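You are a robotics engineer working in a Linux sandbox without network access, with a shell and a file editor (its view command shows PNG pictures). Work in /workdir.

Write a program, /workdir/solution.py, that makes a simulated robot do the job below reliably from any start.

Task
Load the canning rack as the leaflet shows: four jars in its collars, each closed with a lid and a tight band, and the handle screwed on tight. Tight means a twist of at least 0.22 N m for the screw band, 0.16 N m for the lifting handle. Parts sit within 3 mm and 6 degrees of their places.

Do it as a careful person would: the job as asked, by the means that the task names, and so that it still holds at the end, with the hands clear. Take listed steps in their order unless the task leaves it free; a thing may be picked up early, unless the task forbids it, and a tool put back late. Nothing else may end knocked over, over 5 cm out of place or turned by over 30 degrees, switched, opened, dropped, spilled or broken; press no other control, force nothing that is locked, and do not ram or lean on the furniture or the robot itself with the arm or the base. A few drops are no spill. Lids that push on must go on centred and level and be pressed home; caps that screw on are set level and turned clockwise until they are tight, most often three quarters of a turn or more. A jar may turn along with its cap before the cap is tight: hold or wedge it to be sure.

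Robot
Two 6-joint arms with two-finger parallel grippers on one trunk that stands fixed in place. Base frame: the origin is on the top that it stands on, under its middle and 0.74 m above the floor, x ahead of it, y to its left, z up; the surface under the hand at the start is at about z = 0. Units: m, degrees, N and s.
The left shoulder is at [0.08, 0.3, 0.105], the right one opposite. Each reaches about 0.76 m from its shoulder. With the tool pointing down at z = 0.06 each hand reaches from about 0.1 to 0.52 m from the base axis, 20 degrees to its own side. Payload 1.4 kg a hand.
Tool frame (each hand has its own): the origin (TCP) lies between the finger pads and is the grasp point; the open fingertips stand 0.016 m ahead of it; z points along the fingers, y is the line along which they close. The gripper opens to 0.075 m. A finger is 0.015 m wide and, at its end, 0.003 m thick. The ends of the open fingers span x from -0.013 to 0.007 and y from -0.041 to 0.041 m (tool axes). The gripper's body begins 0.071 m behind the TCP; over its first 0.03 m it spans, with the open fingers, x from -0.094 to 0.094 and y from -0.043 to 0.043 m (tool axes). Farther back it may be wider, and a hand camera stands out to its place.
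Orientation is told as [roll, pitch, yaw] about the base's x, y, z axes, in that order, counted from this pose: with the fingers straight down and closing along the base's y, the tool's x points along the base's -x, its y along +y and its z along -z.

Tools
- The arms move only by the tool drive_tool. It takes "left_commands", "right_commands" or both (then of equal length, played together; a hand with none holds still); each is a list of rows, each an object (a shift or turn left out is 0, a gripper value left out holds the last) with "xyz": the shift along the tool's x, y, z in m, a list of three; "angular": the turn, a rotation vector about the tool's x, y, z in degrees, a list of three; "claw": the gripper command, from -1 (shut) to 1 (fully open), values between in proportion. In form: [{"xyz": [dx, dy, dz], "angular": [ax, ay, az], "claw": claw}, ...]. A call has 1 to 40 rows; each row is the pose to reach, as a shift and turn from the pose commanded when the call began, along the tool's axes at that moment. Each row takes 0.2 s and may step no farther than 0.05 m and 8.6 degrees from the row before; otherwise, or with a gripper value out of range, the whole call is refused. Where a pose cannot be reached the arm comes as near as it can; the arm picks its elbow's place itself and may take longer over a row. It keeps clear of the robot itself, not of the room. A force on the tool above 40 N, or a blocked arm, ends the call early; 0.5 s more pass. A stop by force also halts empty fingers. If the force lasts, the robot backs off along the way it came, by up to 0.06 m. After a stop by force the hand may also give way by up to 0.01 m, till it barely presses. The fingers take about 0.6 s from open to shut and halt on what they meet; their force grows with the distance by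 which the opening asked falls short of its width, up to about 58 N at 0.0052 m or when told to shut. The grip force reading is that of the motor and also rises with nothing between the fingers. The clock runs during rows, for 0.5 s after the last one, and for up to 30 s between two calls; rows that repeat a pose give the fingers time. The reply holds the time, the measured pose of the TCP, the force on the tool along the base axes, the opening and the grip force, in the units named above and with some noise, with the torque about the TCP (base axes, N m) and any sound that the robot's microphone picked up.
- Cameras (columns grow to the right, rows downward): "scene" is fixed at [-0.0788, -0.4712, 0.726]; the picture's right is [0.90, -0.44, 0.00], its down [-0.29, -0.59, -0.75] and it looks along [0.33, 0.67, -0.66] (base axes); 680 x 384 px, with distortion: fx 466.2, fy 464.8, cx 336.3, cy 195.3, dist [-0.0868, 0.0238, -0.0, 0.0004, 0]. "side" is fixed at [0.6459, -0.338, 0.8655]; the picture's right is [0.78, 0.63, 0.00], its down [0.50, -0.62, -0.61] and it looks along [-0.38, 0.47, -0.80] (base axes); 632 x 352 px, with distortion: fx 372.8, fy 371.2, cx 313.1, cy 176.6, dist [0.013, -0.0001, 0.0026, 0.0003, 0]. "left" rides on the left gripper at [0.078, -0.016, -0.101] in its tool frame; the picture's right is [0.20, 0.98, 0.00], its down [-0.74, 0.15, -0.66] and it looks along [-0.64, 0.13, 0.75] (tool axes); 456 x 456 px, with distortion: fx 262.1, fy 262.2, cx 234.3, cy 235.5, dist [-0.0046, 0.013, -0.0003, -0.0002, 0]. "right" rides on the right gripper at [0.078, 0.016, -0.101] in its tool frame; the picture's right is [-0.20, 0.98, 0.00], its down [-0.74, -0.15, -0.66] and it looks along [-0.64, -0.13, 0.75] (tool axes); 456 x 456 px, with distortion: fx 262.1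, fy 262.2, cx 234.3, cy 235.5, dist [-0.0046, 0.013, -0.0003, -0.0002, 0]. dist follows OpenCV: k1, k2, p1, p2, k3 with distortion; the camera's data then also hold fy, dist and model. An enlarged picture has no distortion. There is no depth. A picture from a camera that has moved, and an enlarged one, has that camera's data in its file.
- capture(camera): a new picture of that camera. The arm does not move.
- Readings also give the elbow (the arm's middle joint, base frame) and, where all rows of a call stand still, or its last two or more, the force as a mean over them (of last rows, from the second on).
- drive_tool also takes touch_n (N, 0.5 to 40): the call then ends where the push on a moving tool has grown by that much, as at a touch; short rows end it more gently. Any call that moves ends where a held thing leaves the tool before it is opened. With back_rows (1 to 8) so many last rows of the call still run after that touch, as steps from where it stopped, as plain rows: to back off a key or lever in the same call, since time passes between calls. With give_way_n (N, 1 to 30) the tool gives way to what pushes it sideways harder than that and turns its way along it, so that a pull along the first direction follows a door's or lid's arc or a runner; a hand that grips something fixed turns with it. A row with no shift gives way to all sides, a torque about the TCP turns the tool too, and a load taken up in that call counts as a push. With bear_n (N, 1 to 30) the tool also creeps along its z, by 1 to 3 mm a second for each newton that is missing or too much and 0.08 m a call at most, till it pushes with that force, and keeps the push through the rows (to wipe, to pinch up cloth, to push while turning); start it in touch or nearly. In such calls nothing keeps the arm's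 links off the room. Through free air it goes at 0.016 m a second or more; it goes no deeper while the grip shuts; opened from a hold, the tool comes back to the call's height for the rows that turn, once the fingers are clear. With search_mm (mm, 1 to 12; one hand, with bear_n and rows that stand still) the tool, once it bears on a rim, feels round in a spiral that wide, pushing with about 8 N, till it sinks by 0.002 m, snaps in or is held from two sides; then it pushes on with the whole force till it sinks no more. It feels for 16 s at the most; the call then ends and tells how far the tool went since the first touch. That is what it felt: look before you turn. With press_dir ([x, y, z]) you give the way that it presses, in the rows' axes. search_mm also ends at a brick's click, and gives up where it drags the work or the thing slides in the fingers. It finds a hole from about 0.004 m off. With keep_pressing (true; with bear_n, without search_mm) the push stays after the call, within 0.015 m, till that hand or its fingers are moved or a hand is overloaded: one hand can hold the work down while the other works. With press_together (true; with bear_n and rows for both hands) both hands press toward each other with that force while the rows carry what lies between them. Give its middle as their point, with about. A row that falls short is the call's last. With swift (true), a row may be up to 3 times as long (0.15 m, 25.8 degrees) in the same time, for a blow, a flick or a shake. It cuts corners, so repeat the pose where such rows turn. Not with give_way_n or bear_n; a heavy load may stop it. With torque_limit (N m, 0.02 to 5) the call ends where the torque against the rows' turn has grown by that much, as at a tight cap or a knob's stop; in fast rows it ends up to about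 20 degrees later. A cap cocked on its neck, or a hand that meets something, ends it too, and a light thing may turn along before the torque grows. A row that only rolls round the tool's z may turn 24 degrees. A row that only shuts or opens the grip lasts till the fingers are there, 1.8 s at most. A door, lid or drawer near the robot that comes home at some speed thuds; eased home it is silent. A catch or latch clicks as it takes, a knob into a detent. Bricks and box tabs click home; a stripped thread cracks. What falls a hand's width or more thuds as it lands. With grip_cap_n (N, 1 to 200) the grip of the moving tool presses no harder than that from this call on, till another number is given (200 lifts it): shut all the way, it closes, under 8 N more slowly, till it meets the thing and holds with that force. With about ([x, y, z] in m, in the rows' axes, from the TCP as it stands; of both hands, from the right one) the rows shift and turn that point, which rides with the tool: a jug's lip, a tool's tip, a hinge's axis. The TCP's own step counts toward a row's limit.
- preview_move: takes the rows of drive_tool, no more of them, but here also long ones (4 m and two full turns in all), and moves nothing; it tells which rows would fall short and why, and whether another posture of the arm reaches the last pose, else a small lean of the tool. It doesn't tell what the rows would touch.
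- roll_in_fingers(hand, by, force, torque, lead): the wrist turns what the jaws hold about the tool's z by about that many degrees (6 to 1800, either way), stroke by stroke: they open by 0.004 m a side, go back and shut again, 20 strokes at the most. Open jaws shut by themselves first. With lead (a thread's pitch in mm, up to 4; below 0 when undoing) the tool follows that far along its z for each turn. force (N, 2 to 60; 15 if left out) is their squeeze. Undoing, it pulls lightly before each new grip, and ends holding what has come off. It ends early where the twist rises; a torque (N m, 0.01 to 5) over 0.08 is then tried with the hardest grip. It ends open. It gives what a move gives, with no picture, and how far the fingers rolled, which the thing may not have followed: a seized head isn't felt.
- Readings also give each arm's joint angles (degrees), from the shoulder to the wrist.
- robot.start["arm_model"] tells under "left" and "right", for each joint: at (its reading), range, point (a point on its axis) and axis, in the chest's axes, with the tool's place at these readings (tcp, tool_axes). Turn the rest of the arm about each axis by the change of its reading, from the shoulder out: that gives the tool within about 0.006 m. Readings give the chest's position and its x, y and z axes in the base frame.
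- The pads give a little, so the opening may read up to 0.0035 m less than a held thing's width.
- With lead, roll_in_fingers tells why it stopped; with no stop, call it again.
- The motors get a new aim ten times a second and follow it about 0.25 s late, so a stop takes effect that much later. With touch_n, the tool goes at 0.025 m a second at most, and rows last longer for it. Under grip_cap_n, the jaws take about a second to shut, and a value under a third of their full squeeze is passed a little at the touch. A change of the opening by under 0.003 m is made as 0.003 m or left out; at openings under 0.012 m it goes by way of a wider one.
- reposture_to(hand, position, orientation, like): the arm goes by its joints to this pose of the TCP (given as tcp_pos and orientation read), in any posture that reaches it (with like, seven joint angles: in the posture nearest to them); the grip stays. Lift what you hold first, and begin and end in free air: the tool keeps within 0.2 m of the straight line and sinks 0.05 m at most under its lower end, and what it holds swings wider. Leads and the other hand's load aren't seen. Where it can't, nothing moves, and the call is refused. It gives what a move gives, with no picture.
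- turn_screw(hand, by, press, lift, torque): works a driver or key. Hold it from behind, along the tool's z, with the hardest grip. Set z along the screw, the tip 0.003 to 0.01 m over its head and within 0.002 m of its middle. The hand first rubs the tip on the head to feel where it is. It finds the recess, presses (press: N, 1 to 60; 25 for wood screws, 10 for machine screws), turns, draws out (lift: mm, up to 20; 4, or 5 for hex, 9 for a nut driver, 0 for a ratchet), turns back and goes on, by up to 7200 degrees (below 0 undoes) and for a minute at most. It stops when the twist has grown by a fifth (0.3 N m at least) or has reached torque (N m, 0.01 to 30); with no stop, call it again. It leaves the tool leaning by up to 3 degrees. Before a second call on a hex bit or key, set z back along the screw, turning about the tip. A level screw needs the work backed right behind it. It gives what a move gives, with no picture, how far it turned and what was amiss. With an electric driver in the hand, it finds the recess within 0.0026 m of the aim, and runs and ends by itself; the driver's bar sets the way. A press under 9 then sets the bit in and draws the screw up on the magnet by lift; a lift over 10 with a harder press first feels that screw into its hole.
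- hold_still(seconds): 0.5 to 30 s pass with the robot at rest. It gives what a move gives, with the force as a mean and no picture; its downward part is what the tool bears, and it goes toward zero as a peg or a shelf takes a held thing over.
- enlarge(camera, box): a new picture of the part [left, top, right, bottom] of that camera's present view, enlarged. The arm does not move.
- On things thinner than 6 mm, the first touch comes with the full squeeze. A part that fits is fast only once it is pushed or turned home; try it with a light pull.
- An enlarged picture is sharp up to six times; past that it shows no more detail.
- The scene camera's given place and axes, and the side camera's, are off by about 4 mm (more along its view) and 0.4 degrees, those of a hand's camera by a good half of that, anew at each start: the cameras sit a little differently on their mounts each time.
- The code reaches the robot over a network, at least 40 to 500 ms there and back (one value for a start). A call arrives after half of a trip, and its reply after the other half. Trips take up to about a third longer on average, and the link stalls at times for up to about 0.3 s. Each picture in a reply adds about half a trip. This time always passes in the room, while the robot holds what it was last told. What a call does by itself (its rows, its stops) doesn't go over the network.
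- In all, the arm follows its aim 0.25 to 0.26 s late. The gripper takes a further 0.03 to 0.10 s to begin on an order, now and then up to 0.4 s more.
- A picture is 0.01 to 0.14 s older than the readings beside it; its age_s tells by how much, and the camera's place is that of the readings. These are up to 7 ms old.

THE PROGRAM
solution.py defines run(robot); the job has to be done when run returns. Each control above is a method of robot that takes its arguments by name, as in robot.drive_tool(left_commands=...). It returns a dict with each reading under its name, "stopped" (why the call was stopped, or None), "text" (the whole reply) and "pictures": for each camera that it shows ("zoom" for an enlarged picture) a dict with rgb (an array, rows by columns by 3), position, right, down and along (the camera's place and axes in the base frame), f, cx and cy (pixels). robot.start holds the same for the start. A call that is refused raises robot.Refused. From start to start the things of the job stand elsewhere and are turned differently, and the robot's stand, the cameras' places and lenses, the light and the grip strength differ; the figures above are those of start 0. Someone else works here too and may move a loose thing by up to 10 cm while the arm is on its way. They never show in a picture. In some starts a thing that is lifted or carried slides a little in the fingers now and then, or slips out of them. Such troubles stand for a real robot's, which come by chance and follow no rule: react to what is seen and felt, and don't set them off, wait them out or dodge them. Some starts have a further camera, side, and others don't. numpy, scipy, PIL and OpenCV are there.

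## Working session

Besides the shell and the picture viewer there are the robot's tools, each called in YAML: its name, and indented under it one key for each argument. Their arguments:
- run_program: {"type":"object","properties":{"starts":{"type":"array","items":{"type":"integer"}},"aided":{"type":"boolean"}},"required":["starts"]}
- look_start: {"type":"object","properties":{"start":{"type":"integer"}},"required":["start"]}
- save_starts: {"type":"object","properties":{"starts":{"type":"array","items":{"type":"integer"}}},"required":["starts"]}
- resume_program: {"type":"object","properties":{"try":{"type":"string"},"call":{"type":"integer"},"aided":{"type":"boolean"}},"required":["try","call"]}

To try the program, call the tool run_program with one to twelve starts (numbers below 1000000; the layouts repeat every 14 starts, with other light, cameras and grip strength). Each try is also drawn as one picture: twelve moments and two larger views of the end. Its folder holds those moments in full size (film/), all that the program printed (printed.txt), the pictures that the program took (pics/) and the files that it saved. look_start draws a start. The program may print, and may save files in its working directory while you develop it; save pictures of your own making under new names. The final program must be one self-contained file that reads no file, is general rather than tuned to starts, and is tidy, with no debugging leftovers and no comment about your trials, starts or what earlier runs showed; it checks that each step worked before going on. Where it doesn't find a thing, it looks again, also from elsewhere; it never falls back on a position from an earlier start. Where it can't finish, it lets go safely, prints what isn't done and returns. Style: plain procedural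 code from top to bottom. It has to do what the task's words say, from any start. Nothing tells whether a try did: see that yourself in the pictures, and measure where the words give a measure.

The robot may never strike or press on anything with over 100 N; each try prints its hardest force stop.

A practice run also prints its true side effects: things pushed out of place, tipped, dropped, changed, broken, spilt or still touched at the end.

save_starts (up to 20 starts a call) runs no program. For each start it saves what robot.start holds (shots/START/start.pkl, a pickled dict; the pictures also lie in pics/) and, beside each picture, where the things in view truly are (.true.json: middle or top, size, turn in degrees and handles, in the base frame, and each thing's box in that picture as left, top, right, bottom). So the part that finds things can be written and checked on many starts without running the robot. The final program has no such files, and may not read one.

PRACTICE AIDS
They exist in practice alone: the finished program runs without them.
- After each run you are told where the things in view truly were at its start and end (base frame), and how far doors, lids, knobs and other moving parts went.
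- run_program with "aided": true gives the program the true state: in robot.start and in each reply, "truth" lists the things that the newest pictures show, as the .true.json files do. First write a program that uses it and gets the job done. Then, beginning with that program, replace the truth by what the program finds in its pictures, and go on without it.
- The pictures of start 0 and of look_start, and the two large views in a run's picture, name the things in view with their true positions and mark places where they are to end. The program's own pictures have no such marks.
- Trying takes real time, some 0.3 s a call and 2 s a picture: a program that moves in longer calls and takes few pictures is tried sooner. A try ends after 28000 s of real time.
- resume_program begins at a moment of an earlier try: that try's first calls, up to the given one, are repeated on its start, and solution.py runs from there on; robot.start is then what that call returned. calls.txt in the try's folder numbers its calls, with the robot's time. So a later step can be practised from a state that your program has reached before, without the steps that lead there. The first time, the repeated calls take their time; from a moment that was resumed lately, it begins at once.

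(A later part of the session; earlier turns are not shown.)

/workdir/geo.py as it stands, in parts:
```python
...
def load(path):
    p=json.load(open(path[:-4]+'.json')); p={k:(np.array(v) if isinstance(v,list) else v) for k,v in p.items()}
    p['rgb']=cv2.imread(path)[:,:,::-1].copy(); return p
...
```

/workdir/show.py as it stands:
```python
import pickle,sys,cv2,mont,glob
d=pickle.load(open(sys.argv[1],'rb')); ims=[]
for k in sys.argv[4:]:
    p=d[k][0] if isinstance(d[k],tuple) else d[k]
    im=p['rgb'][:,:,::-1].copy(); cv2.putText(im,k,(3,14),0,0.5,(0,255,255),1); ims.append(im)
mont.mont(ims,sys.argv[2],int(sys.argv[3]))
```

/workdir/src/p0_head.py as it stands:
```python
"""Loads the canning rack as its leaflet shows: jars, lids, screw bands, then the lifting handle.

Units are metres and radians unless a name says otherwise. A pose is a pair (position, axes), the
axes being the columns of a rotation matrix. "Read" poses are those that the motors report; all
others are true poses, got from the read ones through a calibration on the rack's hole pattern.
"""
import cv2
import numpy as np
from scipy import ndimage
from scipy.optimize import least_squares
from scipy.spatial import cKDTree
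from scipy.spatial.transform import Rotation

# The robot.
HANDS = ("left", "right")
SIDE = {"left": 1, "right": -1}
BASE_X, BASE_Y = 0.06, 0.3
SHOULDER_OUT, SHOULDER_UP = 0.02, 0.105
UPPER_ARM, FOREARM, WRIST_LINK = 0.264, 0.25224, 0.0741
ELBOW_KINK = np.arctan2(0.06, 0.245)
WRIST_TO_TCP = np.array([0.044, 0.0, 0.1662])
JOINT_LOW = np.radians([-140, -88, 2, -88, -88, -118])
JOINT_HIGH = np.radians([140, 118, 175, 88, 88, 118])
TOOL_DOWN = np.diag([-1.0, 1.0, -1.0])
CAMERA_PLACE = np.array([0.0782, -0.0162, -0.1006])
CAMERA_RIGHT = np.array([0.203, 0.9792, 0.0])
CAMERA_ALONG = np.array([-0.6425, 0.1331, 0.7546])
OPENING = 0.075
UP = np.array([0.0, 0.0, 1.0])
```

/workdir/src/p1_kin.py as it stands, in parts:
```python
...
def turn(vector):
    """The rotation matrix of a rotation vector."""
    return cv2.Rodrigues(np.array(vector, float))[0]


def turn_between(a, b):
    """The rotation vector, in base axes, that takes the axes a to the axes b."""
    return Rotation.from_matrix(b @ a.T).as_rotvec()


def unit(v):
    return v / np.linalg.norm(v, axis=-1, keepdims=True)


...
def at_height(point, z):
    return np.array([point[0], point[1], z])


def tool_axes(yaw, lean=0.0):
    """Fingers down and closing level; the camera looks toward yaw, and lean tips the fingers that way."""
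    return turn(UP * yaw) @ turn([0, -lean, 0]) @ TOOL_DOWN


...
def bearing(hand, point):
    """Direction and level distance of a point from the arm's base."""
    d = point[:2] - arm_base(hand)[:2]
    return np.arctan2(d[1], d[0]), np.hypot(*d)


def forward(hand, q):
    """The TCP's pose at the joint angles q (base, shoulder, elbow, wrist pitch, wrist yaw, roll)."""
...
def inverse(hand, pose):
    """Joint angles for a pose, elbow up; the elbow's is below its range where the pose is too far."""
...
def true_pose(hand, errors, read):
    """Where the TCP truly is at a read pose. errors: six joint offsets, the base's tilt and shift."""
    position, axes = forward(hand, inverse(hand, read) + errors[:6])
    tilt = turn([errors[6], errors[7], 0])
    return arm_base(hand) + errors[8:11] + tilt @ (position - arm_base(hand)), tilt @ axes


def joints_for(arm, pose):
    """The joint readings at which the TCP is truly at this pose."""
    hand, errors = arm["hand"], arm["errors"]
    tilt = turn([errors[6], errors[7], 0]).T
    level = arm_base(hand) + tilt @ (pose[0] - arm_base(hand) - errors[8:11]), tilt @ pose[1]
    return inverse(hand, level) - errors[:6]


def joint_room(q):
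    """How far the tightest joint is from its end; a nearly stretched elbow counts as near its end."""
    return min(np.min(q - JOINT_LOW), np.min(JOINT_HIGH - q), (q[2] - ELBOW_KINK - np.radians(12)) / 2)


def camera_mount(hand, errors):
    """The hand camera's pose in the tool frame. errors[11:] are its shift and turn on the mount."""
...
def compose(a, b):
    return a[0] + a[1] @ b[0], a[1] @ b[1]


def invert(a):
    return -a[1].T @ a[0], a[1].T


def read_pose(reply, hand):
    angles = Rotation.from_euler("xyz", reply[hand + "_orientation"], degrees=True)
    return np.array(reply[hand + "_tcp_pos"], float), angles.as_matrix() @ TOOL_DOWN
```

View /workdir/tmp/a.png

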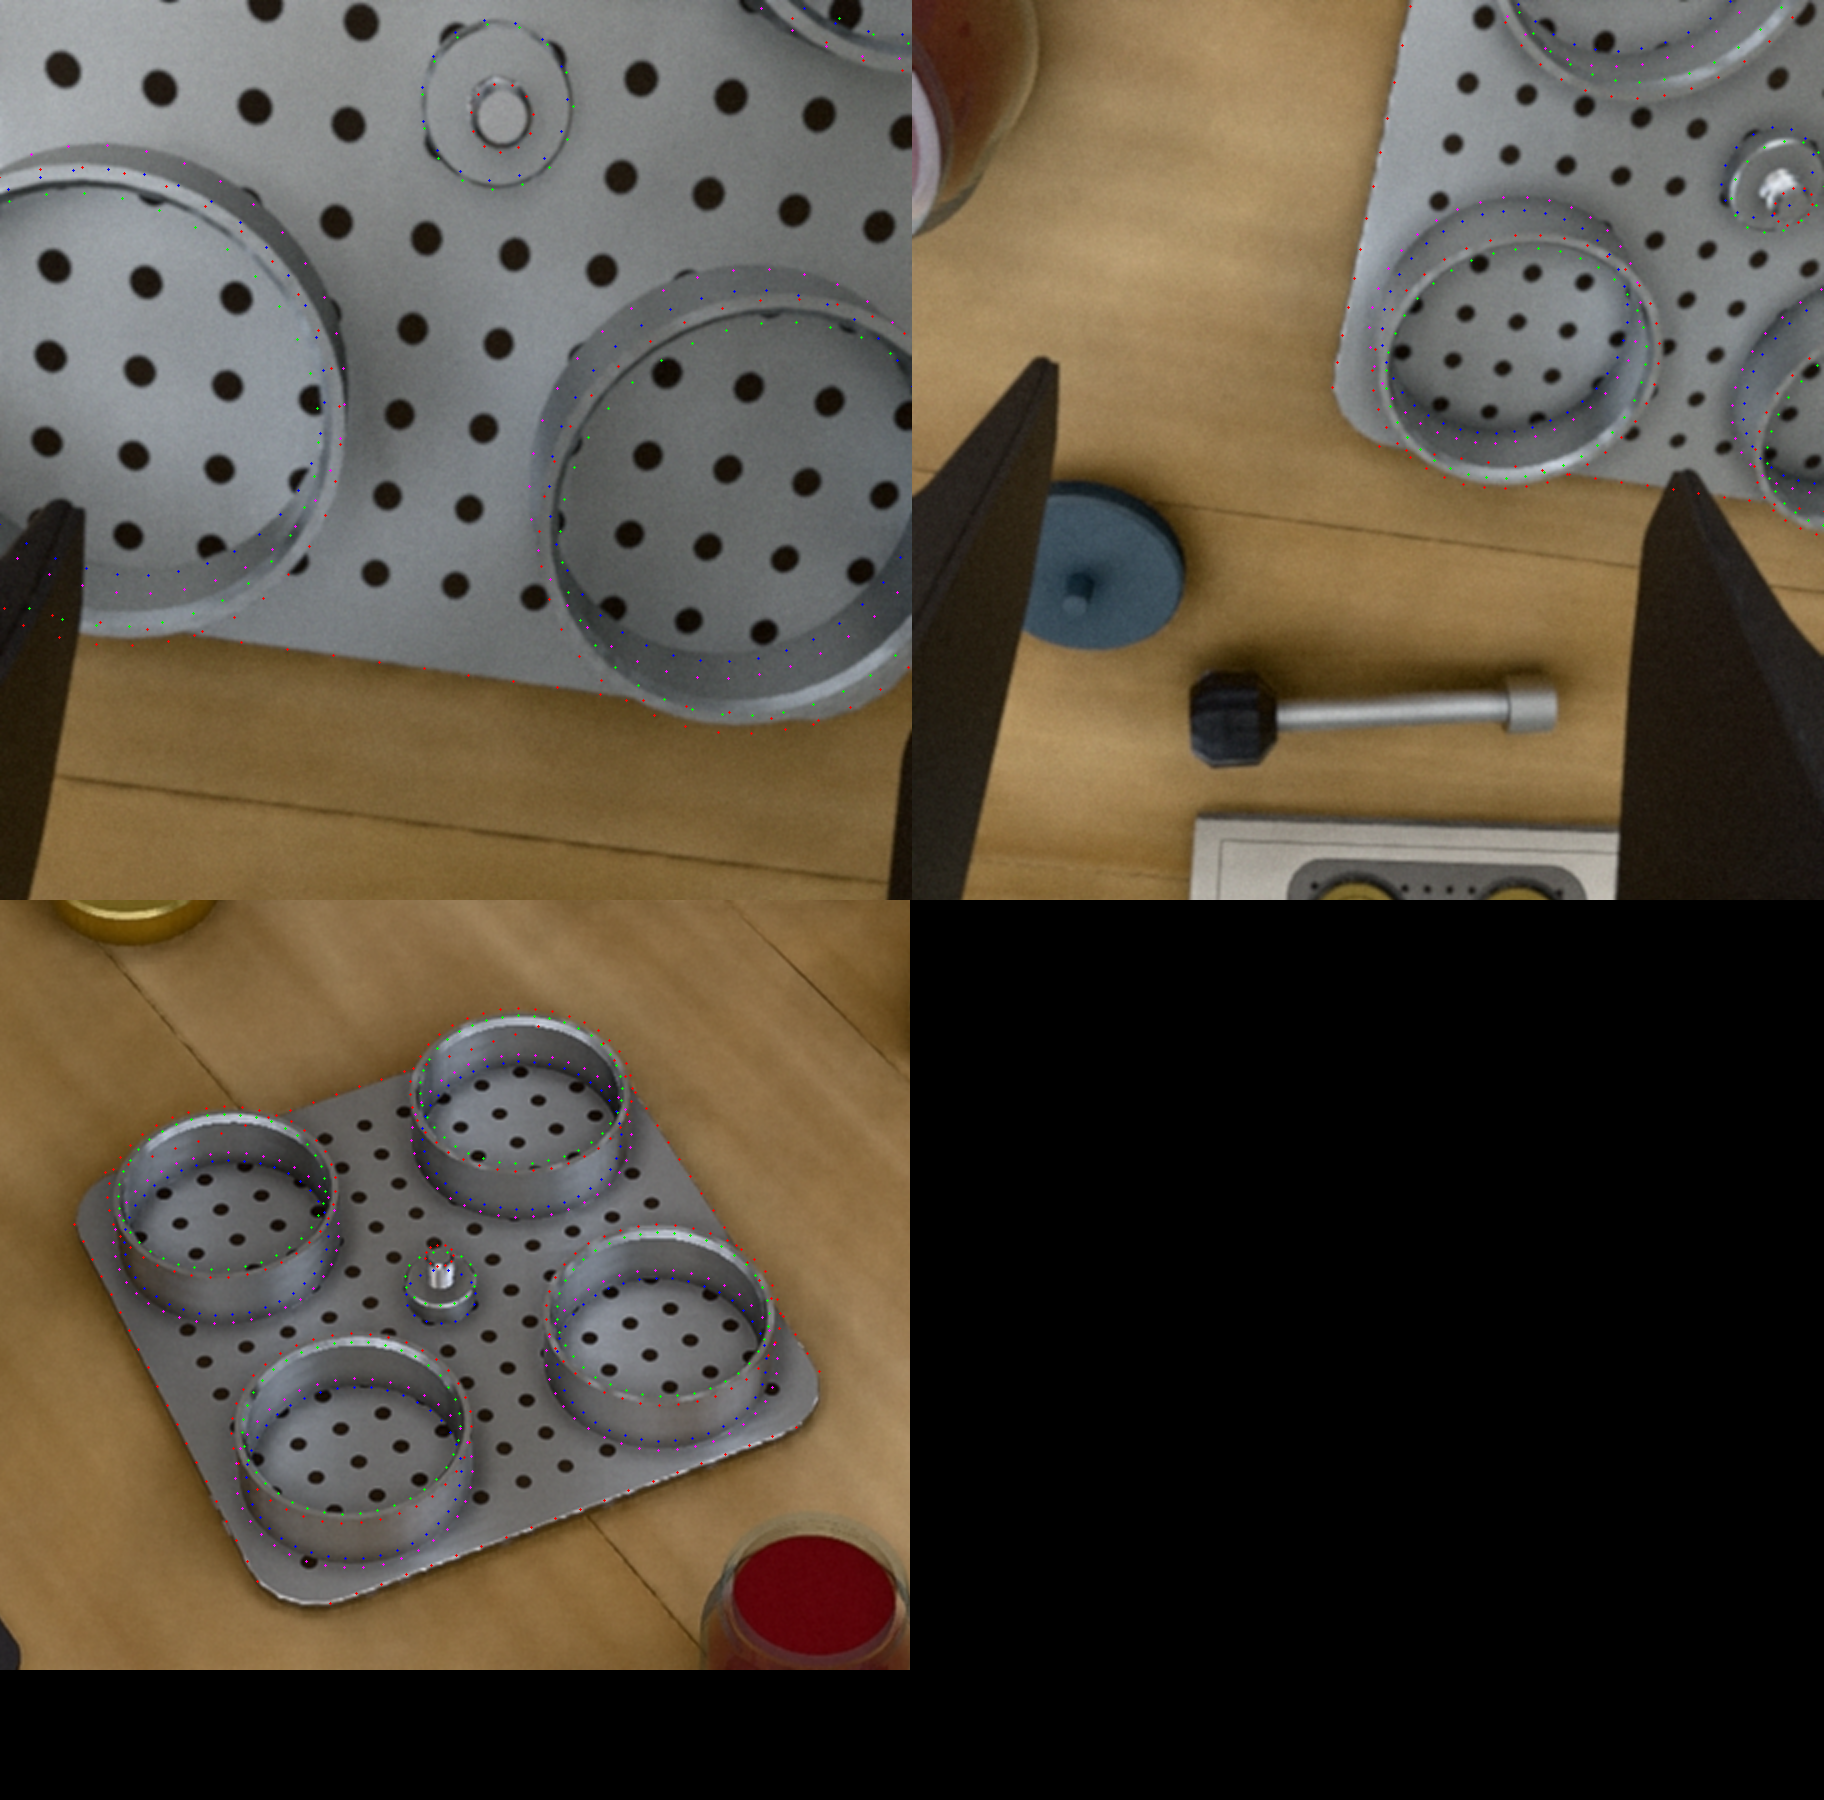

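```bash
cd /workdir
cat >> src/p0_head.py <<'EOF'
# The rack and its parts.
HOLE_PITCH, HOLE_ROWS = 0.14 / 11, 12
PLATE_TOP, PLATE_HALF = 0.004, 0.085
COLLAR_OFFSET, COLLAR_INNER, COLLAR_OUTER, COLLAR_TOP = 0.046, 0.029, 0.032, 0.024
BOSS_RADIUS, BOSS_TOP, STUD_TOP = 0.01, 0.012, 0.023

EOF
cat > src/p2_vision.py <<'EOF'

# ---------------------------------------------------------------- pictures

def make_view(picture, pose):
    """A picture together with its lens and the pose of its camera."""
    lens = np.array([[picture["f"], 0, picture["cx"]], [0, picture.get("fy", picture["f"]), picture["cy"]],
                     [0, 0, 1]], float)
    return {"rgb": np.asarray(picture["rgb"], np.float32), "lens": lens, "pose": pose,
            "dist": np.array(picture.get("dist", np.zeros(5)), float)}


def fixed_view(picture):
    axes = np.stack([picture["right"], picture["down"], picture["along"]], 1)
    return make_view(picture, (np.array(picture["position"], float), Rotation.from_matrix(axes).as_matrix()))


def project(view, points):
    """Pixel positions of points; those behind the camera or far to its side land outside the picture."""
    local = (np.asarray(points) - view["pose"][0]) @ view["pose"][1]
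    depth = np.maximum(local[..., 2], 1e-6)
    x, y = np.clip(local[..., 0] / depth, -2, 2), np.clip(local[..., 1] / depth, -2, 2)
    k1, k2, p1, p2, k3 = view["dist"]
    r2 = x * x + y * y
    gain = 1 + r2 * (k1 + r2 * (k2 + r2 * k3))
    u = x * gain + 2 * p1 * x * y + p2 * (r2 + 2 * x * x)
    v = y * gain + 2 * p2 * x * y + p1 * (r2 + 2 * y * y)
    lens = view["lens"]
    return np.stack([lens[0, 0] * u + lens[0, 2], lens[1, 1] * v + lens[1, 2]], -1)


def sight_lines(view, pixels):
    flat = cv2.undistortPoints(np.asarray(pixels, float).reshape(-1, 1, 2), view["lens"], view["dist"])
    return unit(np.c_[flat.reshape(-1, 2), np.ones(len(flat))]) @ view["pose"][1].T


def on_level(view, pixels, z):
    """Where the sight lines through pixels meet the level z."""
    lines = sight_lines(view, pixels)
    return view["pose"][0] + lines * ((z - view["pose"][0][2]) / lines[:, 2])[:, None]


def sample(image, pixels):
    """The picture's values at pixel positions given as a rows by columns by 2 array."""
    pixels = pixels.astype(np.float32)
    return cv2.remap(image, pixels[..., 0], pixels[..., 1], cv2.INTER_CUBIC, borderMode=cv2.BORDER_REPLICATE)


def in_picture(view, pixels, border=1):
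    rows, columns = view["rgb"].shape[:2]
    return np.all((pixels >= border) & (pixels <= np.array([columns, rows]) - 1 - border), -1)


def level_grid(centre, half, step):
    """Points of a level square about centre: rows run along x and columns along y."""
    ticks = np.arange(-round(half / step), round(half / step) + 1) * step
    return np.asarray(centre) + np.stack(np.broadcast_arrays(ticks[:, None], ticks[None, :], 0.0), -1)


def circle(radius, count):
    angles = np.arange(count) * 2 * np.pi / count
    return radius * np.stack([np.cos(angles), np.sin(angles), 0 * angles], 1)


# ---------------------------------------------------------------- the rack's holes

def find_holes(view, centre, half):
    """Pixel positions of dark dots of the holes' size on the level of the rack's plate."""
    step = 0.0005
    grid = level_grid(at_height(centre, PLATE_TOP), half, step)
    pixels = project(view, grid)
    grey = np.maximum(sample(view["rgb"], pixels).mean(2), 0) + 8
    shade = np.log(grey)
    smooth = cv2.GaussianBlur(shade, (0, 0), 2.2)
    blob = cv2.GaussianBlur(shade, (0, 0), 5.8) - cv2.GaussianBlur(shade, (0, 0), 2.9)
    inside = ndimage.minimum_filter(in_picture(view, pixels), 17, mode="constant")
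    inside[:10], inside[-10:], inside[:, :10], inside[:, -10:] = False, False, False, False
    ring = np.round(circle(8.5, 12)).astype(int)
    down, across = np.mgrid[-7:8, -7:8]
    dots = []
    for row, column in zip(*np.nonzero((blob == ndimage.maximum_filter(blob, 9)) & (blob > 0.05) & inside)):
        around = np.sort(smooth[row + ring[:, 0], column + ring[:, 1]])
        if around[0] - smooth[row, column] < 0.3:
            continue
        light, dark = np.exp(around[3]), np.exp(smooth[row, column])
        patch = grey[row - 7:row + 8, column - 7:column + 8]
        weight = np.clip(0.75 - (patch - dark) / (light - dark), 0, 0.5) * (np.hypot(down, across) < 7.2)
        shift = np.array([(weight * down).sum(), (weight * across).sum(), 0]) / weight.sum()
        dots.append(grid[row, column] + shift * step)
    return project(view, np.array(dots).reshape(-1, 3))


def grow_lattice(points, seed, side):
    """Number the points that lie on the square lattice through seed with this side, growing outward."""
    mapping = np.array([[side[0], -side[1], seed[0]], [side[1], side[0], seed[1]], [0, 0, 1]])
    for reach, slack in ((1.5, 0.2), (2.5, 0.2), (4, 0.2), (6, 0.2), (9, 0.17), (16, 0.14), (16, 0.1)):
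        exact = cv2.perspectiveTransform(points[None], np.linalg.inv(mapping))[0]
        index = np.round(exact)
        good = (np.hypot(*(exact - index).T) < slack) & (np.hypot(*index.T) < reach)
        design = np.c_[index[good], np.ones(good.sum())]
        if good.sum() < 3 or np.linalg.matrix_rank(design) < 3:
            return np.zeros(len(points), bool), index
        mapping = np.vstack([np.linalg.lstsq(design, points[good], rcond=None)[0].T, [0, 0, 1]])
        if good.sum() >= 14 and np.linalg.svd(index[good] - index[good].mean(0))[1][1] > 4:
            mapping = cv2.findHomography(index[good], points[good])[0]
        if mapping is None or abs(np.linalg.det(mapping)) < 1e-9:
            return np.zeros(len(points), bool), index
    return good, index


def hole_is_hidden(places, eye):
    """Whether holes (in the rack's frame) are missing or hidden from the eye by the boss or a collar."""
    hidden = (np.abs(places[:, :2]).max(1) > HOLE_PITCH * HOLE_ROWS / 2) | (np.hypot(*places[:, :2].T) < BOSS_RADIUS)
    at_rim = places + (eye - places) * (COLLAR_TOP - PLATE_TOP) / (eye[2] - PLATE_TOP)
    for collar in collar_places((np.zeros(3), np.eye(3))):
        foot, rim = np.hypot(*(places - collar)[:, :2].T), np.hypot(*(at_rim - collar)[:, :2].T)
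        hidden |= (np.minimum(foot, rim) < COLLAR_OUTER) & (np.maximum(foot, rim) > COLLAR_INNER)
    return hidden


def collar_places(rack):
    corners = np.array([[1, 1, 0], [-1, 1, 0], [-1, -1, 0], [1, -1, 0]]) * COLLAR_OFFSET
    return rack[0] + corners @ rack[1].T


def solve_camera(view, points, pixels, guess):
    """The camera pose that sees points at pixels, and the median error in pixels."""
    shift, axes = invert(guess)
    spin, shift = cv2.Rodrigues(axes)[0], shift.reshape(3, 1).copy()
    keep = np.ones(len(points), bool)
    for _ in range(3):
        _, spin, shift = cv2.solvePnP(points[keep], pixels[keep], view["lens"], view["dist"], spin, shift, True)
        pose = invert((shift.ravel(), turn(spin.ravel())))
        error = np.hypot(*(project({**view, "pose": pose}, points) - pixels).T)
        keep = error < max(3 * np.median(error), 0.15)
    return pose, np.median(error)


def sight_rack(view, centre, half=0.13, known=None):
    """The rack's pose as this view has it, from the holes near centre; None if they do not tell.

    The pose has all six freedoms, so that it shows the error of the camera's pose as well. A known
    earlier pose settles which of the four like sides is which, and a count of the rows left in doubt.
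    """
    pixels = find_holes(view, centre, half)
    if len(pixels) < 10:
        return None
    points = on_level(view, pixels, PLATE_TOP)[:, :2]
    gaps, near = cKDTree(points).query(points, 4)
    misfit = np.abs(gaps[:, 1:3] / HOLE_PITCH - 1).max(1)
    seeds = np.argsort(misfit + 0.1 * np.abs(gaps[:, 3] / HOLE_PITCH - 1))[:12]
    good, index = max((grow_lattice(points, points[k], points[near[k, 1]] - points[k]) for k in seeds),
                      key=lambda fit: fit[0].sum())
    if good.sum() < 10:
        return None
    points, pixels = points[good], pixels[good]
    lattice = np.c_[index[good] * HOLE_PITCH, np.full(len(points), PLATE_TOP)]
    affine = np.linalg.lstsq(np.c_[lattice[:, :2], np.ones(len(points))], points, rcond=None)[0]
    rough = at_height(affine[2], 0), turn(UP * np.arctan2(affine[0, 1], affine[0, 0]))
    eye, error = solve_camera(view, lattice, pixels, compose(invert(rough), view["pose"]))
    found = compose(view["pose"], invert(eye))
    if error > 0.6 or found[1][2, 2] < np.cos(np.radians(12)) or abs(found[0][2]) > 0.04:
        return None
    choices = []
    for i in np.arange(-HOLE_ROWS, HOLE_ROWS) + 0.5:
        for j in np.arange(-HOLE_ROWS, HOLE_ROWS) + 0.5:
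            middle = np.array([i, j, 0]) * HOLE_PITCH
            if (np.abs(lattice - middle).max(1) > HOLE_PITCH * HOLE_ROWS / 2).sum() > 3:
                continue
            place = found[0] + found[1] @ middle
            misses = hole_is_hidden(lattice - middle, eye[0] - middle).sum()
            moved = known is None or np.hypot(*(place - known[0])[:2]) > HOLE_PITCH / 2
            choices.append((misses + 3.5 * moved, misses, place))
    choices.sort(key=lambda choice: choice[0])
    if not choices or choices[0][1] > 0.15 * len(lattice) or (choices[1:] and choices[1][0] - choices[0][0] < 3):
        return None
    quarters = [found[1] @ turn(UP * k * np.pi / 2) for k in range(4)]
    axes = max(quarters, key=lambda m: m[:, 0] @ (np.eye(3) if known is None else known[1])[:, 0])
    return {"pose": (choices[0][2], axes), "holes": len(lattice)}


def levelled(pose):
    return at_height(pose[0], 0), turn(UP * np.arctan2(pose[1][1, 0] - pose[1][0, 1], pose[1][0, 0] + pose[1][1, 1]))

EOF
cat > t11.py <<'EOF'
import pickle,time
for f in ('p0_head','p1_kin','p2_vision'): exec(open(f'src/{f}.py').read())
np.set_printoptions(suppress=True,linewidth=220,precision=2)
st,out=pickle.load(open(f'runs/004_start27/out.pkl','rb')); t=time.time(); E=[]
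for hand,r,p in out:
    v=fixed_view(p); x=sight_rack(v,[0.30,0.05],0.15)
    if x is None: print('none'); continue
    E.append(np.r_[x['pose'][0]*1000,x['holes']])
print(np.min(E,0),np.max(E,0),(time.time()-t)/len(out))
EOF
python3 t11.py
```

```text
[275.08  24.75  -4.63  58.  ] [294.73  36.11   9.55 107.  ] 0.12535705016209528
```

```bash
cd /workdir; cat > src/p3_motion.py <<'EOF'

# ---------------------------------------------------------------- moving and looking

def make_arm(robot, hand):
    return {"robot": robot, "hand": hand, "errors": np.zeros(17), "reply": robot.start}


def reading(arm, name):
    return arm["reply"][arm["hand"] + "_" + name]


def tcp_pose(arm):
    return true_pose(arm["hand"], arm["errors"], read_pose(arm["reply"], arm["hand"]))


def joints_now(arm):
    return inverse(arm["hand"], read_pose(arm["reply"], arm["hand"]))


def drive(arm, rows, **options):
    arm["reply"] = arm["robot"].drive_tool(**{arm["hand"] + "_commands": rows}, **options)
    return arm["reply"]["stopped"]


def row_to(start, pose):
    """The drive_tool row that leads from one pose to another."""
    return {"xyz": ((pose[0] - start[0]) @ start[1]).tolist(),
            "angular": np.degrees(turn_between(start[1], pose[1]) @ start[1]).tolist()}


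def joint_path(corners, step=np.radians(2)):
    path = [corners[0]]
    for a, b in zip(corners, corners[1:]):
        path.extend(np.linspace(a, b, int(np.abs(b - a).max() / step) + 2)[1:])
    return np.array(path)


def follow(arm, corners, stride=0.04, claw=None, **options):
    """Move through these joint angles, easing in and out. Returns why it stopped, or None."""
    path = joint_path([joints_now(arm)] + list(corners))
    poses = [forward(arm["hand"], q) for q in path]
    steps = [max(np.linalg.norm(b[0] - a[0]) / stride, np.linalg.norm(turn_between(a[1], b[1])) / np.radians(7.8))
             for a, b in zip(poses, poses[1:])]
    progress = np.r_[0, np.cumsum(steps)]
    ease = min(0.5, progress[-1] / 3)
    marks = np.r_[np.linspace(ease, progress[-1] - ease, int(progress[-1] - 2 * ease) + 2), progress[-1]]
    poses = [forward(arm["hand"], [np.interp(mark, progress, angle) for angle in path.T]) for mark in marks]
    start = forward(arm["hand"], path[0])
    while poses:
        batch, poses = poses[:40], poses[40:]
        rows = [row_to(start, pose) for pose in batch]
        stopped = drive(arm, rows if claw is None else [{**row, "claw": claw} for row in rows], **options)
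        if stopped:
            return stopped
        start = batch[-1]
    return None


def slide(arm, pose, stride=0.02, **options):
    """Move in a straight line to a pose near by. Returns why it stopped, or None."""
    start = tcp_pose(arm)
    spin = turn_between(start[1], pose[1])
    parts = np.linspace(0, 1, int(np.linalg.norm(pose[0] - start[0]) / 0.02) + 2)[1:]
    corners = [joints_for(arm, (start[0] + part * (pose[0] - start[0]), turn(part * spin) @ start[1])) for part in parts]
    return follow(arm, corners, stride, **options)


def settle(arm, pose, within=0.0007, tries=4):
    """Work the joints' friction out until the TCP rests at the pose; returns the distance left."""
    aim = forward(arm["hand"], joints_for(arm, pose))
    for attempt in range(tries + 1):
        now = read_pose(arm["reply"], arm["hand"])
        gap, twist = np.linalg.norm(aim[0] - now[0]), np.linalg.norm(turn_between(now[1], aim[1]))
        if attempt == tries or (gap < within and twist < np.radians(0.6)):
            return gap
        if gap > 0.01 or twist > np.radians(4):
            slide(arm, pose)
        else:
            part = 1 if gap > 0.0025 else 0.7
            drive(arm, [{name: [part * value for value in values] for name, values in row_to(now, aim).items()}] * 2)


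def set_fingers(arm, opening, **options):
    drive(arm, [{"claw": float(np.clip(2 * opening / OPENING - 1, -1, 1))}] * 2, **options)


def camera_pose(arm):
    return compose(tcp_pose(arm), camera_mount(arm["hand"], arm["errors"]))


def look(arm, box=None):
    """A new view from the hand's camera, of the whole picture or of an enlarged box."""
    robot, hand = arm["robot"], arm["hand"]
    if box is None:
        picture = robot.capture(camera=hand)["pictures"][hand]
    else:
        picture = robot.enlarge(camera=hand, box=[int(value) for value in box])["pictures"]["zoom"]
    return make_view(picture, camera_pose(arm))


# ---------------------------------------------------------------- calibration

ERROR_SPREAD = np.r_[[np.radians(1.5)] * 6, [np.radians(0.4)] * 2, [0.002] * 3, [0.0025] * 3, [np.radians(0.2)] * 3]


def fit_errors(hand, sightings, rack, rack_spread, tips=None):
    """The arm's errors and the rack's pose that best explain the sightings (read pose, rack in the camera)."""
    def rack_at(values):
        return rack[0] + [values[17], values[18], 0], turn(UP * values[19]) @ rack[1]

    def misfit(values):
        mount, terms = camera_mount(hand, values), [values[:17] / ERROR_SPREAD, values[17:] / rack_spread]
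        for read, seen in sightings:
            camera = compose(true_pose(hand, values, read), mount)
            wanted = compose(rack_at(values), invert(seen))
            terms.append((compose(camera, seen)[0] - rack_at(values)[0]) / 0.0006)
            terms.append(turn_between(camera[1], wanted[1]) / np.radians(0.2))
        if tips is not None:
            terms.append((compose(mount, (tips, np.eye(3)))[0] - FINGERTIPS) / 0.0005)
        return np.concatenate(terms)

    fit = least_squares(misfit, np.zeros(20), x_scale=np.r_[ERROR_SPREAD, rack_spread], loss="soft_l1", f_scale=2)
    return fit.x[:17], rack_at(fit.x), np.sqrt(np.mean(fit.fun[20:] ** 2))

EOF
cat > dev.py <<'EOF'

import pickle, time, os
np.set_printoptions(suppress=True,linewidth=200,precision=2)
_LOG=open('log.txt','a')
def log(*a):
    print(*a,file=_LOG,flush=True)
SAVE={}
def keep(name,view,**kw):
    v=dict(view); v['rgb']=v['rgb'].astype(np.uint8); v.update(kw); SAVE[name]=v; pickle.dump(SAVE,open('out.pkl','wb'))
def truth(reply,name):
    return [t for t in reply['truth'] if t['name']==name]
def near(reply,name,p):
    return min(truth(reply,name),key=lambda t:np.linalg.norm(np.array(t['centre'])[:2]-np.array(p)[:2]))
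def status(arm,tag=''):
    r=arm['reply']; h=arm['hand']; p,R=tcp_pose(arm)
    log(tag,'t',r['time_s'],'tcp',p*1000,'tilt',np.degrees(R[:2,2]),'F',r[h+'_contact_force'],'M',r[h+'_moment'],'w',r[h+'_gripper_width'],'g',r[h+'_grasp_force'],r['stopped'],{k:v for k,v in r.items() if not k.startswith(('left','right','chest')) and k not in('text','truth','pictures','stopped','time_s')})
def tell(reply,name,p):
    t=near(reply,name,p); log('   TRUTH',name,t['centre'],'yaw',t['yaw'],'tilt',t['tilt'],{k:v for k,v in t.items() if k not in('name','centre','size','yaw','tilt','foot_top_z')}); return t
def zoom_scene(robot,X,w,name,cam='scene',start=None):
    v=fixed_view((start or robot.start)['pictures'][cam]); u=project(v,np.array(X,float)); 
    r=robot.enlarge(camera=cam,box=[int(u[0]-w),int(u[1]-w),int(u[0]+w),int(u[1]+w)]); keep(name,fixed_view(r['pictures']['zoom'])); return r
def hover(arm,p,roll=0,lean=0):
    p=np.array(p,float); return p,tool_axes(bearing(arm['hand'],p)[0]+np.radians(roll),np.radians(lean))
def goto(arm,pose,**k):
    q=joints_for(arm,pose); assert joint_room(q)>0,(pose,np.degrees(q)); s=follow(arm,[q],**k); assert not s,s
def calib(arm,rack):
    S=[]
    for roll,lean,z,back in ((0,5,0.11,0),(-80,0,0.1,0),(0,25,0.12,0.05),(80,0,0.1,0),(0,0,0.09,0.04)):
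        p,R=hover(arm,at_height(rack[0],z),roll,lean); p=p+back*R[:,0]*[1,1,0]
        goto(arm,(p,R)); drive(arm,[{}]); v=look(arm); x=sight_rack(v,rack[0])
        pose=x['pose']; pose=(pose[0],max([pose[1]@turn(UP*k*np.pi/2) for k in range(4)],key=lambda m:m[:,0]@rack[1][:,0]))
        S.append((read_pose(arm['reply'],arm['hand']),compose(invert(v['pose']),pose)))
    arm['errors'],rack,e=fit_errors(arm['hand'],S,rack,np.array([0.0004,0.0004,0.005]))
    log('errors',np.degrees(arm['errors'][:8]),arm['errors'][8:14]*1000,np.degrees(arm['errors'][14:]),rack[0]*1000,e)
    return rack
EOF
cat > mk.sh <<'EOF'
#!/bin/sh
# usage: mk.sh exp.py  -> dev build ; mk.sh -> final build
cd /workdir
if [ -n "$1" ]; then cat src/p*.py dev.py "$@" > solution.py; else cat src/p*.py > solution.py; fi
python3 -m py_compile solution.py
EOF
chmod +x mk.sh
cat > exp.py <<'EOF'
def run(robot):
    L=make_arm(robot,'left'); t=truth(robot.start,'canning rack')[0]
    rack=(at_height(t['centre'],0),turn(UP*np.radians(t['yaw'])))
    rack=calib(L,rack); pickle.dump((L['errors'],rack),open('cal.pkl','wb'))
    keep('tips',look(L,[130,100,340,310]))
    jars=sorted(truth(robot.start,'currant jelly jar'),key=lambda t:bearing('left',np.array(t['centre']))[1])
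    cols=sorted(collar_places(rack),key=lambda c:-bearing('left',c)[1])
    for k,jar in enumerate(jars[:2]):
        c=np.array(jar['centre'])
        goto(L,hover(L,at_height(c,0.11),0,5)); c=np.array(tell(robot.capture(camera='scene'),'currant jelly jar',c)['centre'])
        P=hover(L,at_height(c,0.095),0,5); goto(L,P); settle(L,P); keep(f'jar{k}a',look(L),c=c)
        G=(at_height(c,0.045),P[1]); slide(L,G); settle(L,G); status(L,'at jar'); keep(f'jar{k}b',look(L),c=c)
        set_fingers(L,0,grip_cap_n=25); status(L,'gripped'); tell(robot.capture(camera='scene'),'currant jelly jar',c)
        slide(L,(at_height(c,0.125),P[1])); status(L,'lifted'); 
        D=hover(L,at_height(cols[k],0.125),0,5); goto(L,D); D=(at_height(cols[k],0.075),D[1]); slide(L,D); settle(L,D); status(L,'over')
        v=look(L); keep(f'jar{k}c',v,c=cols[k]); x=sight_rack(v,rack[0],known=rack); log(x and (x['pose'][0]*1000,np.degrees(turn_between(rack[1],x['pose'][1])),x['holes'])); log(cols[k]*1000); tell(robot.capture(camera='scene'),'currant jelly jar',cols[k])
        slide(L,(at_height(cols[k],0.042),D[1]),stride=0.005,touch_n=6); status(L,'down'); print(L['reply']['text']); tell(robot.capture(camera='scene'),'currant jelly jar',cols[k])
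        set_fingers(L,0.075); status(L,'open'); slide(L,(at_height(cols[k],0.11),D[1])); keep(f'jar{k}d',look(L),c=cols[k]);tell(robot.capture(camera='scene'),'currant jelly jar',cols[k])
    lids=sorted(truth(robot.start,'sealing lid'),key=lambda t:bearing('left',np.array(t['centre']))[1])
    for k,lid in enumerate(lids[:2]):
        c=np.array(lid['centre'])
        goto(L,hover(L,at_height(c,0.11),0,0)); c=np.array(tell(robot.capture(camera='scene'),'sealing lid',c)['centre'])
        P=hover(L,at_height(c,0.055),0,0); goto(L,P); settle(L,P); keep(f'lid{k}a',look(L,[130,70,340,280]),c=c)
        G=(at_height(c,0.033),P[1]); slide(L,G,claw=0.7); settle(L,G); status(L,'at lid'); keep(f'lid{k}b',look(L,[130,70,340,280]),c=c)
        set_fingers(L,0,grip_cap_n=12); status(L,'gripped'); tell(robot.capture(camera='scene'),'sealing lid',c)
        slide(L,(at_height(c,0.11),P[1])); status(L,'lifted'); 
        D=hover(L,at_height(cols[k],0.11),0,0); goto(L,D); D=(at_height(cols[k],0.087),D[1]); slide(L,D); settle(L,D); status(L,'over')
        v=look(L,[130,70,340,280]); keep(f'lid{k}c',v,c=cols[k]); tell(robot.capture(camera='scene'),'sealing lid',cols[k])
        slide(L,(at_height(cols[k],0.068),D[1]),stride=0.004,touch_n=4); status(L,'down'); tell(robot.capture(camera='scene'),'sealing lid',cols[k])
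        set_fingers(L,0.065); status(L,'open'); slide(L,(at_height(cols[k],0.11),D[1]),claw=1); keep(f'lid{k}d',look(L,[130,70,340,280]),c=cols[k]);tell(robot.capture(camera='scene'),'sealing lid',cols[k])
    zoom_scene(robot,at_height(rack[0],0.04),40,'end')
EOF
./mk.sh exp.py
```

```text
(no output)
```

run_program:
  starts: [3]
  aided: true

```text
start 3: the program crashed; ended at 102 s after 95 calls; force stops 0; side effects: none; picture: runs/007_start3/film.png
truly, at the start (base frame, m): canning rack middle [0.252, 0.244, 0.012], turned -99.0 degrees; currant jelly jar middle [0.379, 0.49, 0.032], turned 96.0 degrees; sealing lid middle [0.298, 0.616, 0.026], turned -100.0 degrees; currant jelly jar middle [0.433, 0.371, 0.032], turned 42.0 degrees; sealing lid middle [0.284, 0.534, 0.026], turned -100.0 degrees; currant jelly jar middle [0.251, 0.07, 0.032], turned -21.0 degrees; sealing lid middle [0.289, -0.037, 0.026], turned -102.0 degrees; currant jelly jar middle [0.416, -0.001, 0.032], turned 117.0 degrees; sealing lid middle [0.272, -0.119, 0.026], turned -102.0 degrees; lifting handle middle [0.471, 0.271, 0.012], turned 113.0 degrees; screw band middle [0.47, 0.543, 0.007], turned -98.0 degrees; screw band middle [0.266, 0.442, 0.007], turned -2.0 degrees; screw band middle [0.145, 0.022, 0.007], turned -173.0 degrees; screw band middle [0.35, -0.217, 0.007], turned -132.0 degrees; lid stand middle [0.291, 0.575, 0.012], turned -100.0 degrees; enamel canning pot middle [0.585, -0.25, 0.083], turned -90.0 degrees
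truly, at the end (base frame, m): canning rack middle [0.252, 0.244, 0.012], turned -99.0 degrees; currant jelly jar middle [0.305, 0.282, 0.036], turned 61.0 degrees; sealing lid middle [0.298, 0.616, 0.026], turned -100.0 degrees; currant jelly jar middle [0.433, 0.371, 0.032], turned 42.0 degrees; sealing lid middle [0.29, 0.191, 0.068], turned -171.0 degrees; currant jelly jar middle [0.29, 0.191, 0.036], turned 4.0 degrees; sealing lid middle [0.289, -0.037, 0.026], turned -102.0 degrees; currant jelly jar middle [0.416, -0.001, 0.032], turned 117.0 degrees; sealing lid middle [0.272, -0.119, 0.026], turned -102.0 degrees; lifting handle middle [0.471, 0.271, 0.012], turned 113.0 degrees; screw band middle [0.47, 0.543, 0.007], turned -98.0 degrees; screw band middle [0.266, 0.442, 0.007], turned -2.0 degrees; screw band middle [0.145, 0.022, 0.007], turned -173.0 degrees; screw band middle [0.35, -0.217, 0.007], turned -132.0 degrees; enamel canning pot middle [0.585, -0.25, 0.083], turned -90.0 degrees; handle stand middle [0.44, 0.085, 0.011], turned -90.0 degrees
force: 20.8
left_joint angles: [24.8, 4.8, 0.0, 116.9, 54.5, 88.4, -3.9]
left_elbow: [0.0979, 0.2821, 0.368]
right_tcp_pos: [0.3985, -0.2981, 0.1308]
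right_orientation: [0.2, -0.1, 0.5]
right_contact_force: [0.1, 0.8, -0.5]
right_moment: [0.0, 0.02, -0.03]
right_gripper_width: 0.0751
right_grasp_force: 0.1
right_joint angles: [0.3, 24.9, 0.0, 72.8, 82.2, 89.8, -0.3]
right_elbow: [0.191, -0.2991, 0.3449]
left joints allow a turn about the tool's z of: [120.0, -130.0]
chest position: [0.0001, 0.0001, 0.1049]
chest axes: [[1.0, 0.0, 0.0], [0.0, 1.0, 0.0], [0.0, 0.0, 1.0]]
stopped in row 8 (left hand): the force on the tool changed by as much as was asked; the commanded pose now lies on the row's line, as far along as the tool got
time_s: 72.6
left_tcp_pos: [0.3043, 0.2814, 0.0469]
left_orientation: [-1.5, -3.9, -7.4]
left_contact_force: [-0.2, 0.5, 1.5]
left_moment: [-0.02, 0.07, 0.04]
left_gripper_width: 0.0556
left_grasp_force: 21.0
left_joint angles: [3.8, 3.0, 0.0, 119.1, 54.2, 88.3, -3.6]
left_elbow: [0.094, 0.2979, 0.369]
right_tcp_pos: [0.3985, -0.2981, 0.1308]
right_orientation: [0.2, -0.1, 0.5]
right_contact_force: [-0.1, 0.2, -0.4]
right_moment: [0.0, 0.0, 0.0]
right_gripper_width: 0.0751
right_grasp_force: 0.2
right_joint angles: [0.3, 24.9, 0.0, 72.8, 82.2, 89.8, -0.3]
right_elbow: [0.1911, -0.299, 0.345]
left joints allow a turn about the tool's z of: [120.0, -130.0]
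chest position: [0.0001, 0.0001, 0.1049]
chest axes: [[1.0, 0.0, 0.0], [0.0, 1.0, 0.0], [0.0, 0.0, 1.0]]
stopped in row 8 (left hand): the force on the tool changed by as much as was asked; the commanded pose now lies on the row's line, as far along as the tool got
Traceback (most recent call last):
  File "solution.py", line 507, in run
    goto(L,hover(L,at_height(c,0.11),0,0)); c=np.array(tell(robot.capture(camera='scene'),'sealing lid',c)['centre'])
    ~~~~^^^^^^^^^^^^^^^^^^^^^^^^^^^^^^^^^^
  File "solution.py", line 475, in goto
    q=joints_for(arm,pose); assert joint_room(q)>0,(pose,np.degrees(q)); s=follow(arm,[q],**k); assert not s,s
                                   ^^^^^^^^^^^^^^^
AssertionError: ((array([0.3 , 0.62, 0.11]), array([[-0.6, -0.8,  0. ],
       [-0.8,  0.6,  0. ],
       [ 0. ,  0. , -1. ]])), array([52.83, 41.94, 51.26, 88.25,  1.41,  3.16]))
```

```bash
cd /workdir; d=$(ls -d runs/* | tail -1); echo $d; cat $d/log.txt; python3 show.py $d/out.pkl tmp/a.png 4 jar0a jar0b jar0c jar1c lid0a lid0b lid0c lid0d
```

```text
runs/007_start3
errors [-0.15 -0.55  0.19 -0.92 -1.42 -3.49  0.12 -0.11] [-2.96  0.18 -1.78 -2.48 -0.1  -0.02] [-0.01 -0.29 -0.04] [252.1  243.99   0.  ] 0.41712109444406165
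   TRUTH currant jelly jar [0.251, 0.07, 0.032] yaw -21.0 tilt 0 {}
at jar t 34.9 tcp [250.23  69.96  44.47] tilt [ 3.3  -4.08] F [2.3, -1.1, 0.4] M [-0.01, 0.0, 0.0] w 0.0751 g 0.2 None {}
gripped t 37.4 tcp [250.53  69.84  44.48] tilt [ 3.65 -3.71] F [0.4, 0.0, 1.1] M [-0.03, 0.05, 0.0] w 0.0554 g 21.2 None {}
   TRUTH currant jelly jar [0.25, 0.07, 0.032] yaw -21.0 tilt 0 {}
lifted t 39.4 tcp [252.56  68.38 123.26] tilt [ 3.39 -4.02] F [1.3, -1.7, -1.8] M [0.03, -0.01, -0.02] w 0.0554 g 20.7 None {}
over t 43.5 tcp [290.67 191.52  74.65] tilt [ 4.52 -2.19] F [-0.6, 0.8, -3.1] M [0.02, 0.01, 0.0] w 0.0554 g 21.1 None {}
(array([252.4 , 243.9 ,   0.77]), array([-0.04, -0.05,  0.08]), 57)
[290.31 191.34   0.  ]
   TRUTH currant jelly jar [0.29, 0.191, 0.063] yaw 4.0 tilt 1 {}
down t 46.5 tcp [290.58 191.2   47.38] tilt [ 4.74 -2.2 ] F [-0.3, 0.8, -2.4] M [0.06, 0.01, 0.01] w 0.0554 g 20.8 stopped in row 8 (left hand): the force on the tool changed by as much as was asked; the commanded pose now lies on the row's line, as far along as the tool got {'stopped in row 8 (left hand)': "the force on the tool changed by as much as was asked; the commanded pose now lies on the row's line, as far along as the tool got"}
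   TRUTH currant jelly jar [0.29, 0.191, 0.036] yaw 4.0 tilt 0 {}
open t 47.9 tcp [290.18 190.48  47.48] tilt [ 4.73 -2.21] F [0.6, -0.1, 0.6] M [-0.02, -0.04, -0.03] w 0.0751 g 0.0 None {}
   TRUTH currant jelly jar [0.29, 0.191, 0.036] yaw 4.0 tilt 0 {}
   TRUTH currant jelly jar [0.379, 0.49, 0.032] yaw 96.0 tilt 0 {}
at jar t 62.1 tcp [379.   489.47  44.32] tilt [4.33 2.61] F [0.1, 0.0, -0.8] M [0.01, 0.01, 0.02] w 0.0751 g 0.1 None {}
gripped t 64.3 tcp [379.09 490.37  45.23] tilt [4.28 2.7 ] F [0.2, 0.0, -0.8] M [0.01, 0.0, 0.0] w 0.0556 g 20.8 None {}
   TRUTH currant jelly jar [0.379, 0.49, 0.032] yaw 96.0 tilt 0 {}
lifted t 66.2 tcp [382.14 490.85 123.17] tilt [4.37 2.74] F [-4.0, -1.8, -4.2] M [0.01, -0.05, -0.05] w 0.0556 g 20.8 None {}
over t 69.7 tcp [304.49 281.71  75.27] tilt [ 5.24 -0.58] F [-0.4, 0.0, -1.0] M [-0.01, 0.01, -0.04] w 0.0556 g 20.4 None {}
(array([252.01, 243.77,   0.58]), array([ 0.2 , -0.01, -0.04]), 38)
[304.75 282.2    0.  ]
   TRUTH currant jelly jar [0.304, 0.282, 0.064] yaw 61.0 tilt 0 {}
down t 72.6 tcp [304.63 282.06  46.59] tilt [ 5.15 -0.55] F [-0.2, 0.5, 1.5] M [-0.02, 0.07, 0.04] w 0.0556 g 21.0 stopped in row 8 (left hand): the force on the tool changed by as much as was asked; the commanded pose now lies on the row's line, as far along as the tool got {'stopped in row 8 (left hand)': "the force on the tool changed by as much as was asked; the commanded pose now lies on the row's line, as far along as the tool got"}
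   TRUTH currant jelly jar [0.305, 0.282, 0.036] yaw 61.0 tilt 0 {}
open t 74.1 tcp [304.34 282.14  46.38] tilt [ 4.91 -0.13] F [0.6, 1.2, 0.3] M [-0.01, 0.02, -0.02] w 0.0745 g 0.0 None {}
   TRUTH currant jelly jar [0.305, 0.282, 0.036] yaw 61.0 tilt 0 {}
   TRUTH sealing lid [0.284, 0.534, 0.026] yaw -100.0 tilt 0 {}
at lid t 85.5 tcp [283.63 534.01  33.43] tilt [ 0.03 -0.1 ] F [0.2, 0.3, 1.1] M [-0.02, 0.04, 0.0] w 0.064 g 0.1 None {}
gripped t 87.9 tcp [283.93 533.92  32.63] tilt [ 0.24 -0.18] F [-1.6, -1.0, 0.4] M [0.02, -0.03, 0.05] w 0.0454 g 12.2 None {}
   TRUTH sealing lid [0.285, 0.534, 0.026] yaw -100.0 tilt 0 {}
lifted t 89.8 tcp [285.37 534.52 107.3 ] tilt [ 0.1  -0.31] F [-0.9, 0.3, -2.4] M [0.03, -0.02, 0.0] w 0.0454 g 12.2 None {}
over t 97.0 tcp [290.14 191.85  87.28] tilt [ 0.09 -0.1 ] F [-1.7, 0.0, -0.8] M [-0.01, 0.01, -0.01] w 0.0454 g 12.6 None {}
   TRUTH sealing lid [0.29, 0.19, 0.084] yaw -171.0 tilt 1 {}
down t 98.8 tcp [289.57 192.05  83.47] tilt [ 0.09 -0.1 ] F [-0.4, 0.3, -0.4] M [-0.01, 0.04, -0.02] w 0.0454 g 12.0 stopped in row 4 (left hand): the force on the tool changed by as much as was asked; the commanded pose now lies on the row's line, as far along as the tool got {'stopped in row 4 (left hand)': "the force on the tool changed by as much as was asked; the commanded pose now lies on the row's line, as far along as the tool got"}
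   TRUTH sealing lid [0.29, 0.191, 0.08] yaw -171.0 tilt 1 {}
open t 100.3 tcp [289.47 192.04  83.58] tilt [ 0.13 -0.01] F [-0.5, -0.3, 0.8] M [0.0, 0.03, -0.03] w 0.0653 g 0.1 None {}
   TRUTH sealing lid [0.29, 0.191, 0.068] yaw -171.0 tilt 0 {}
```

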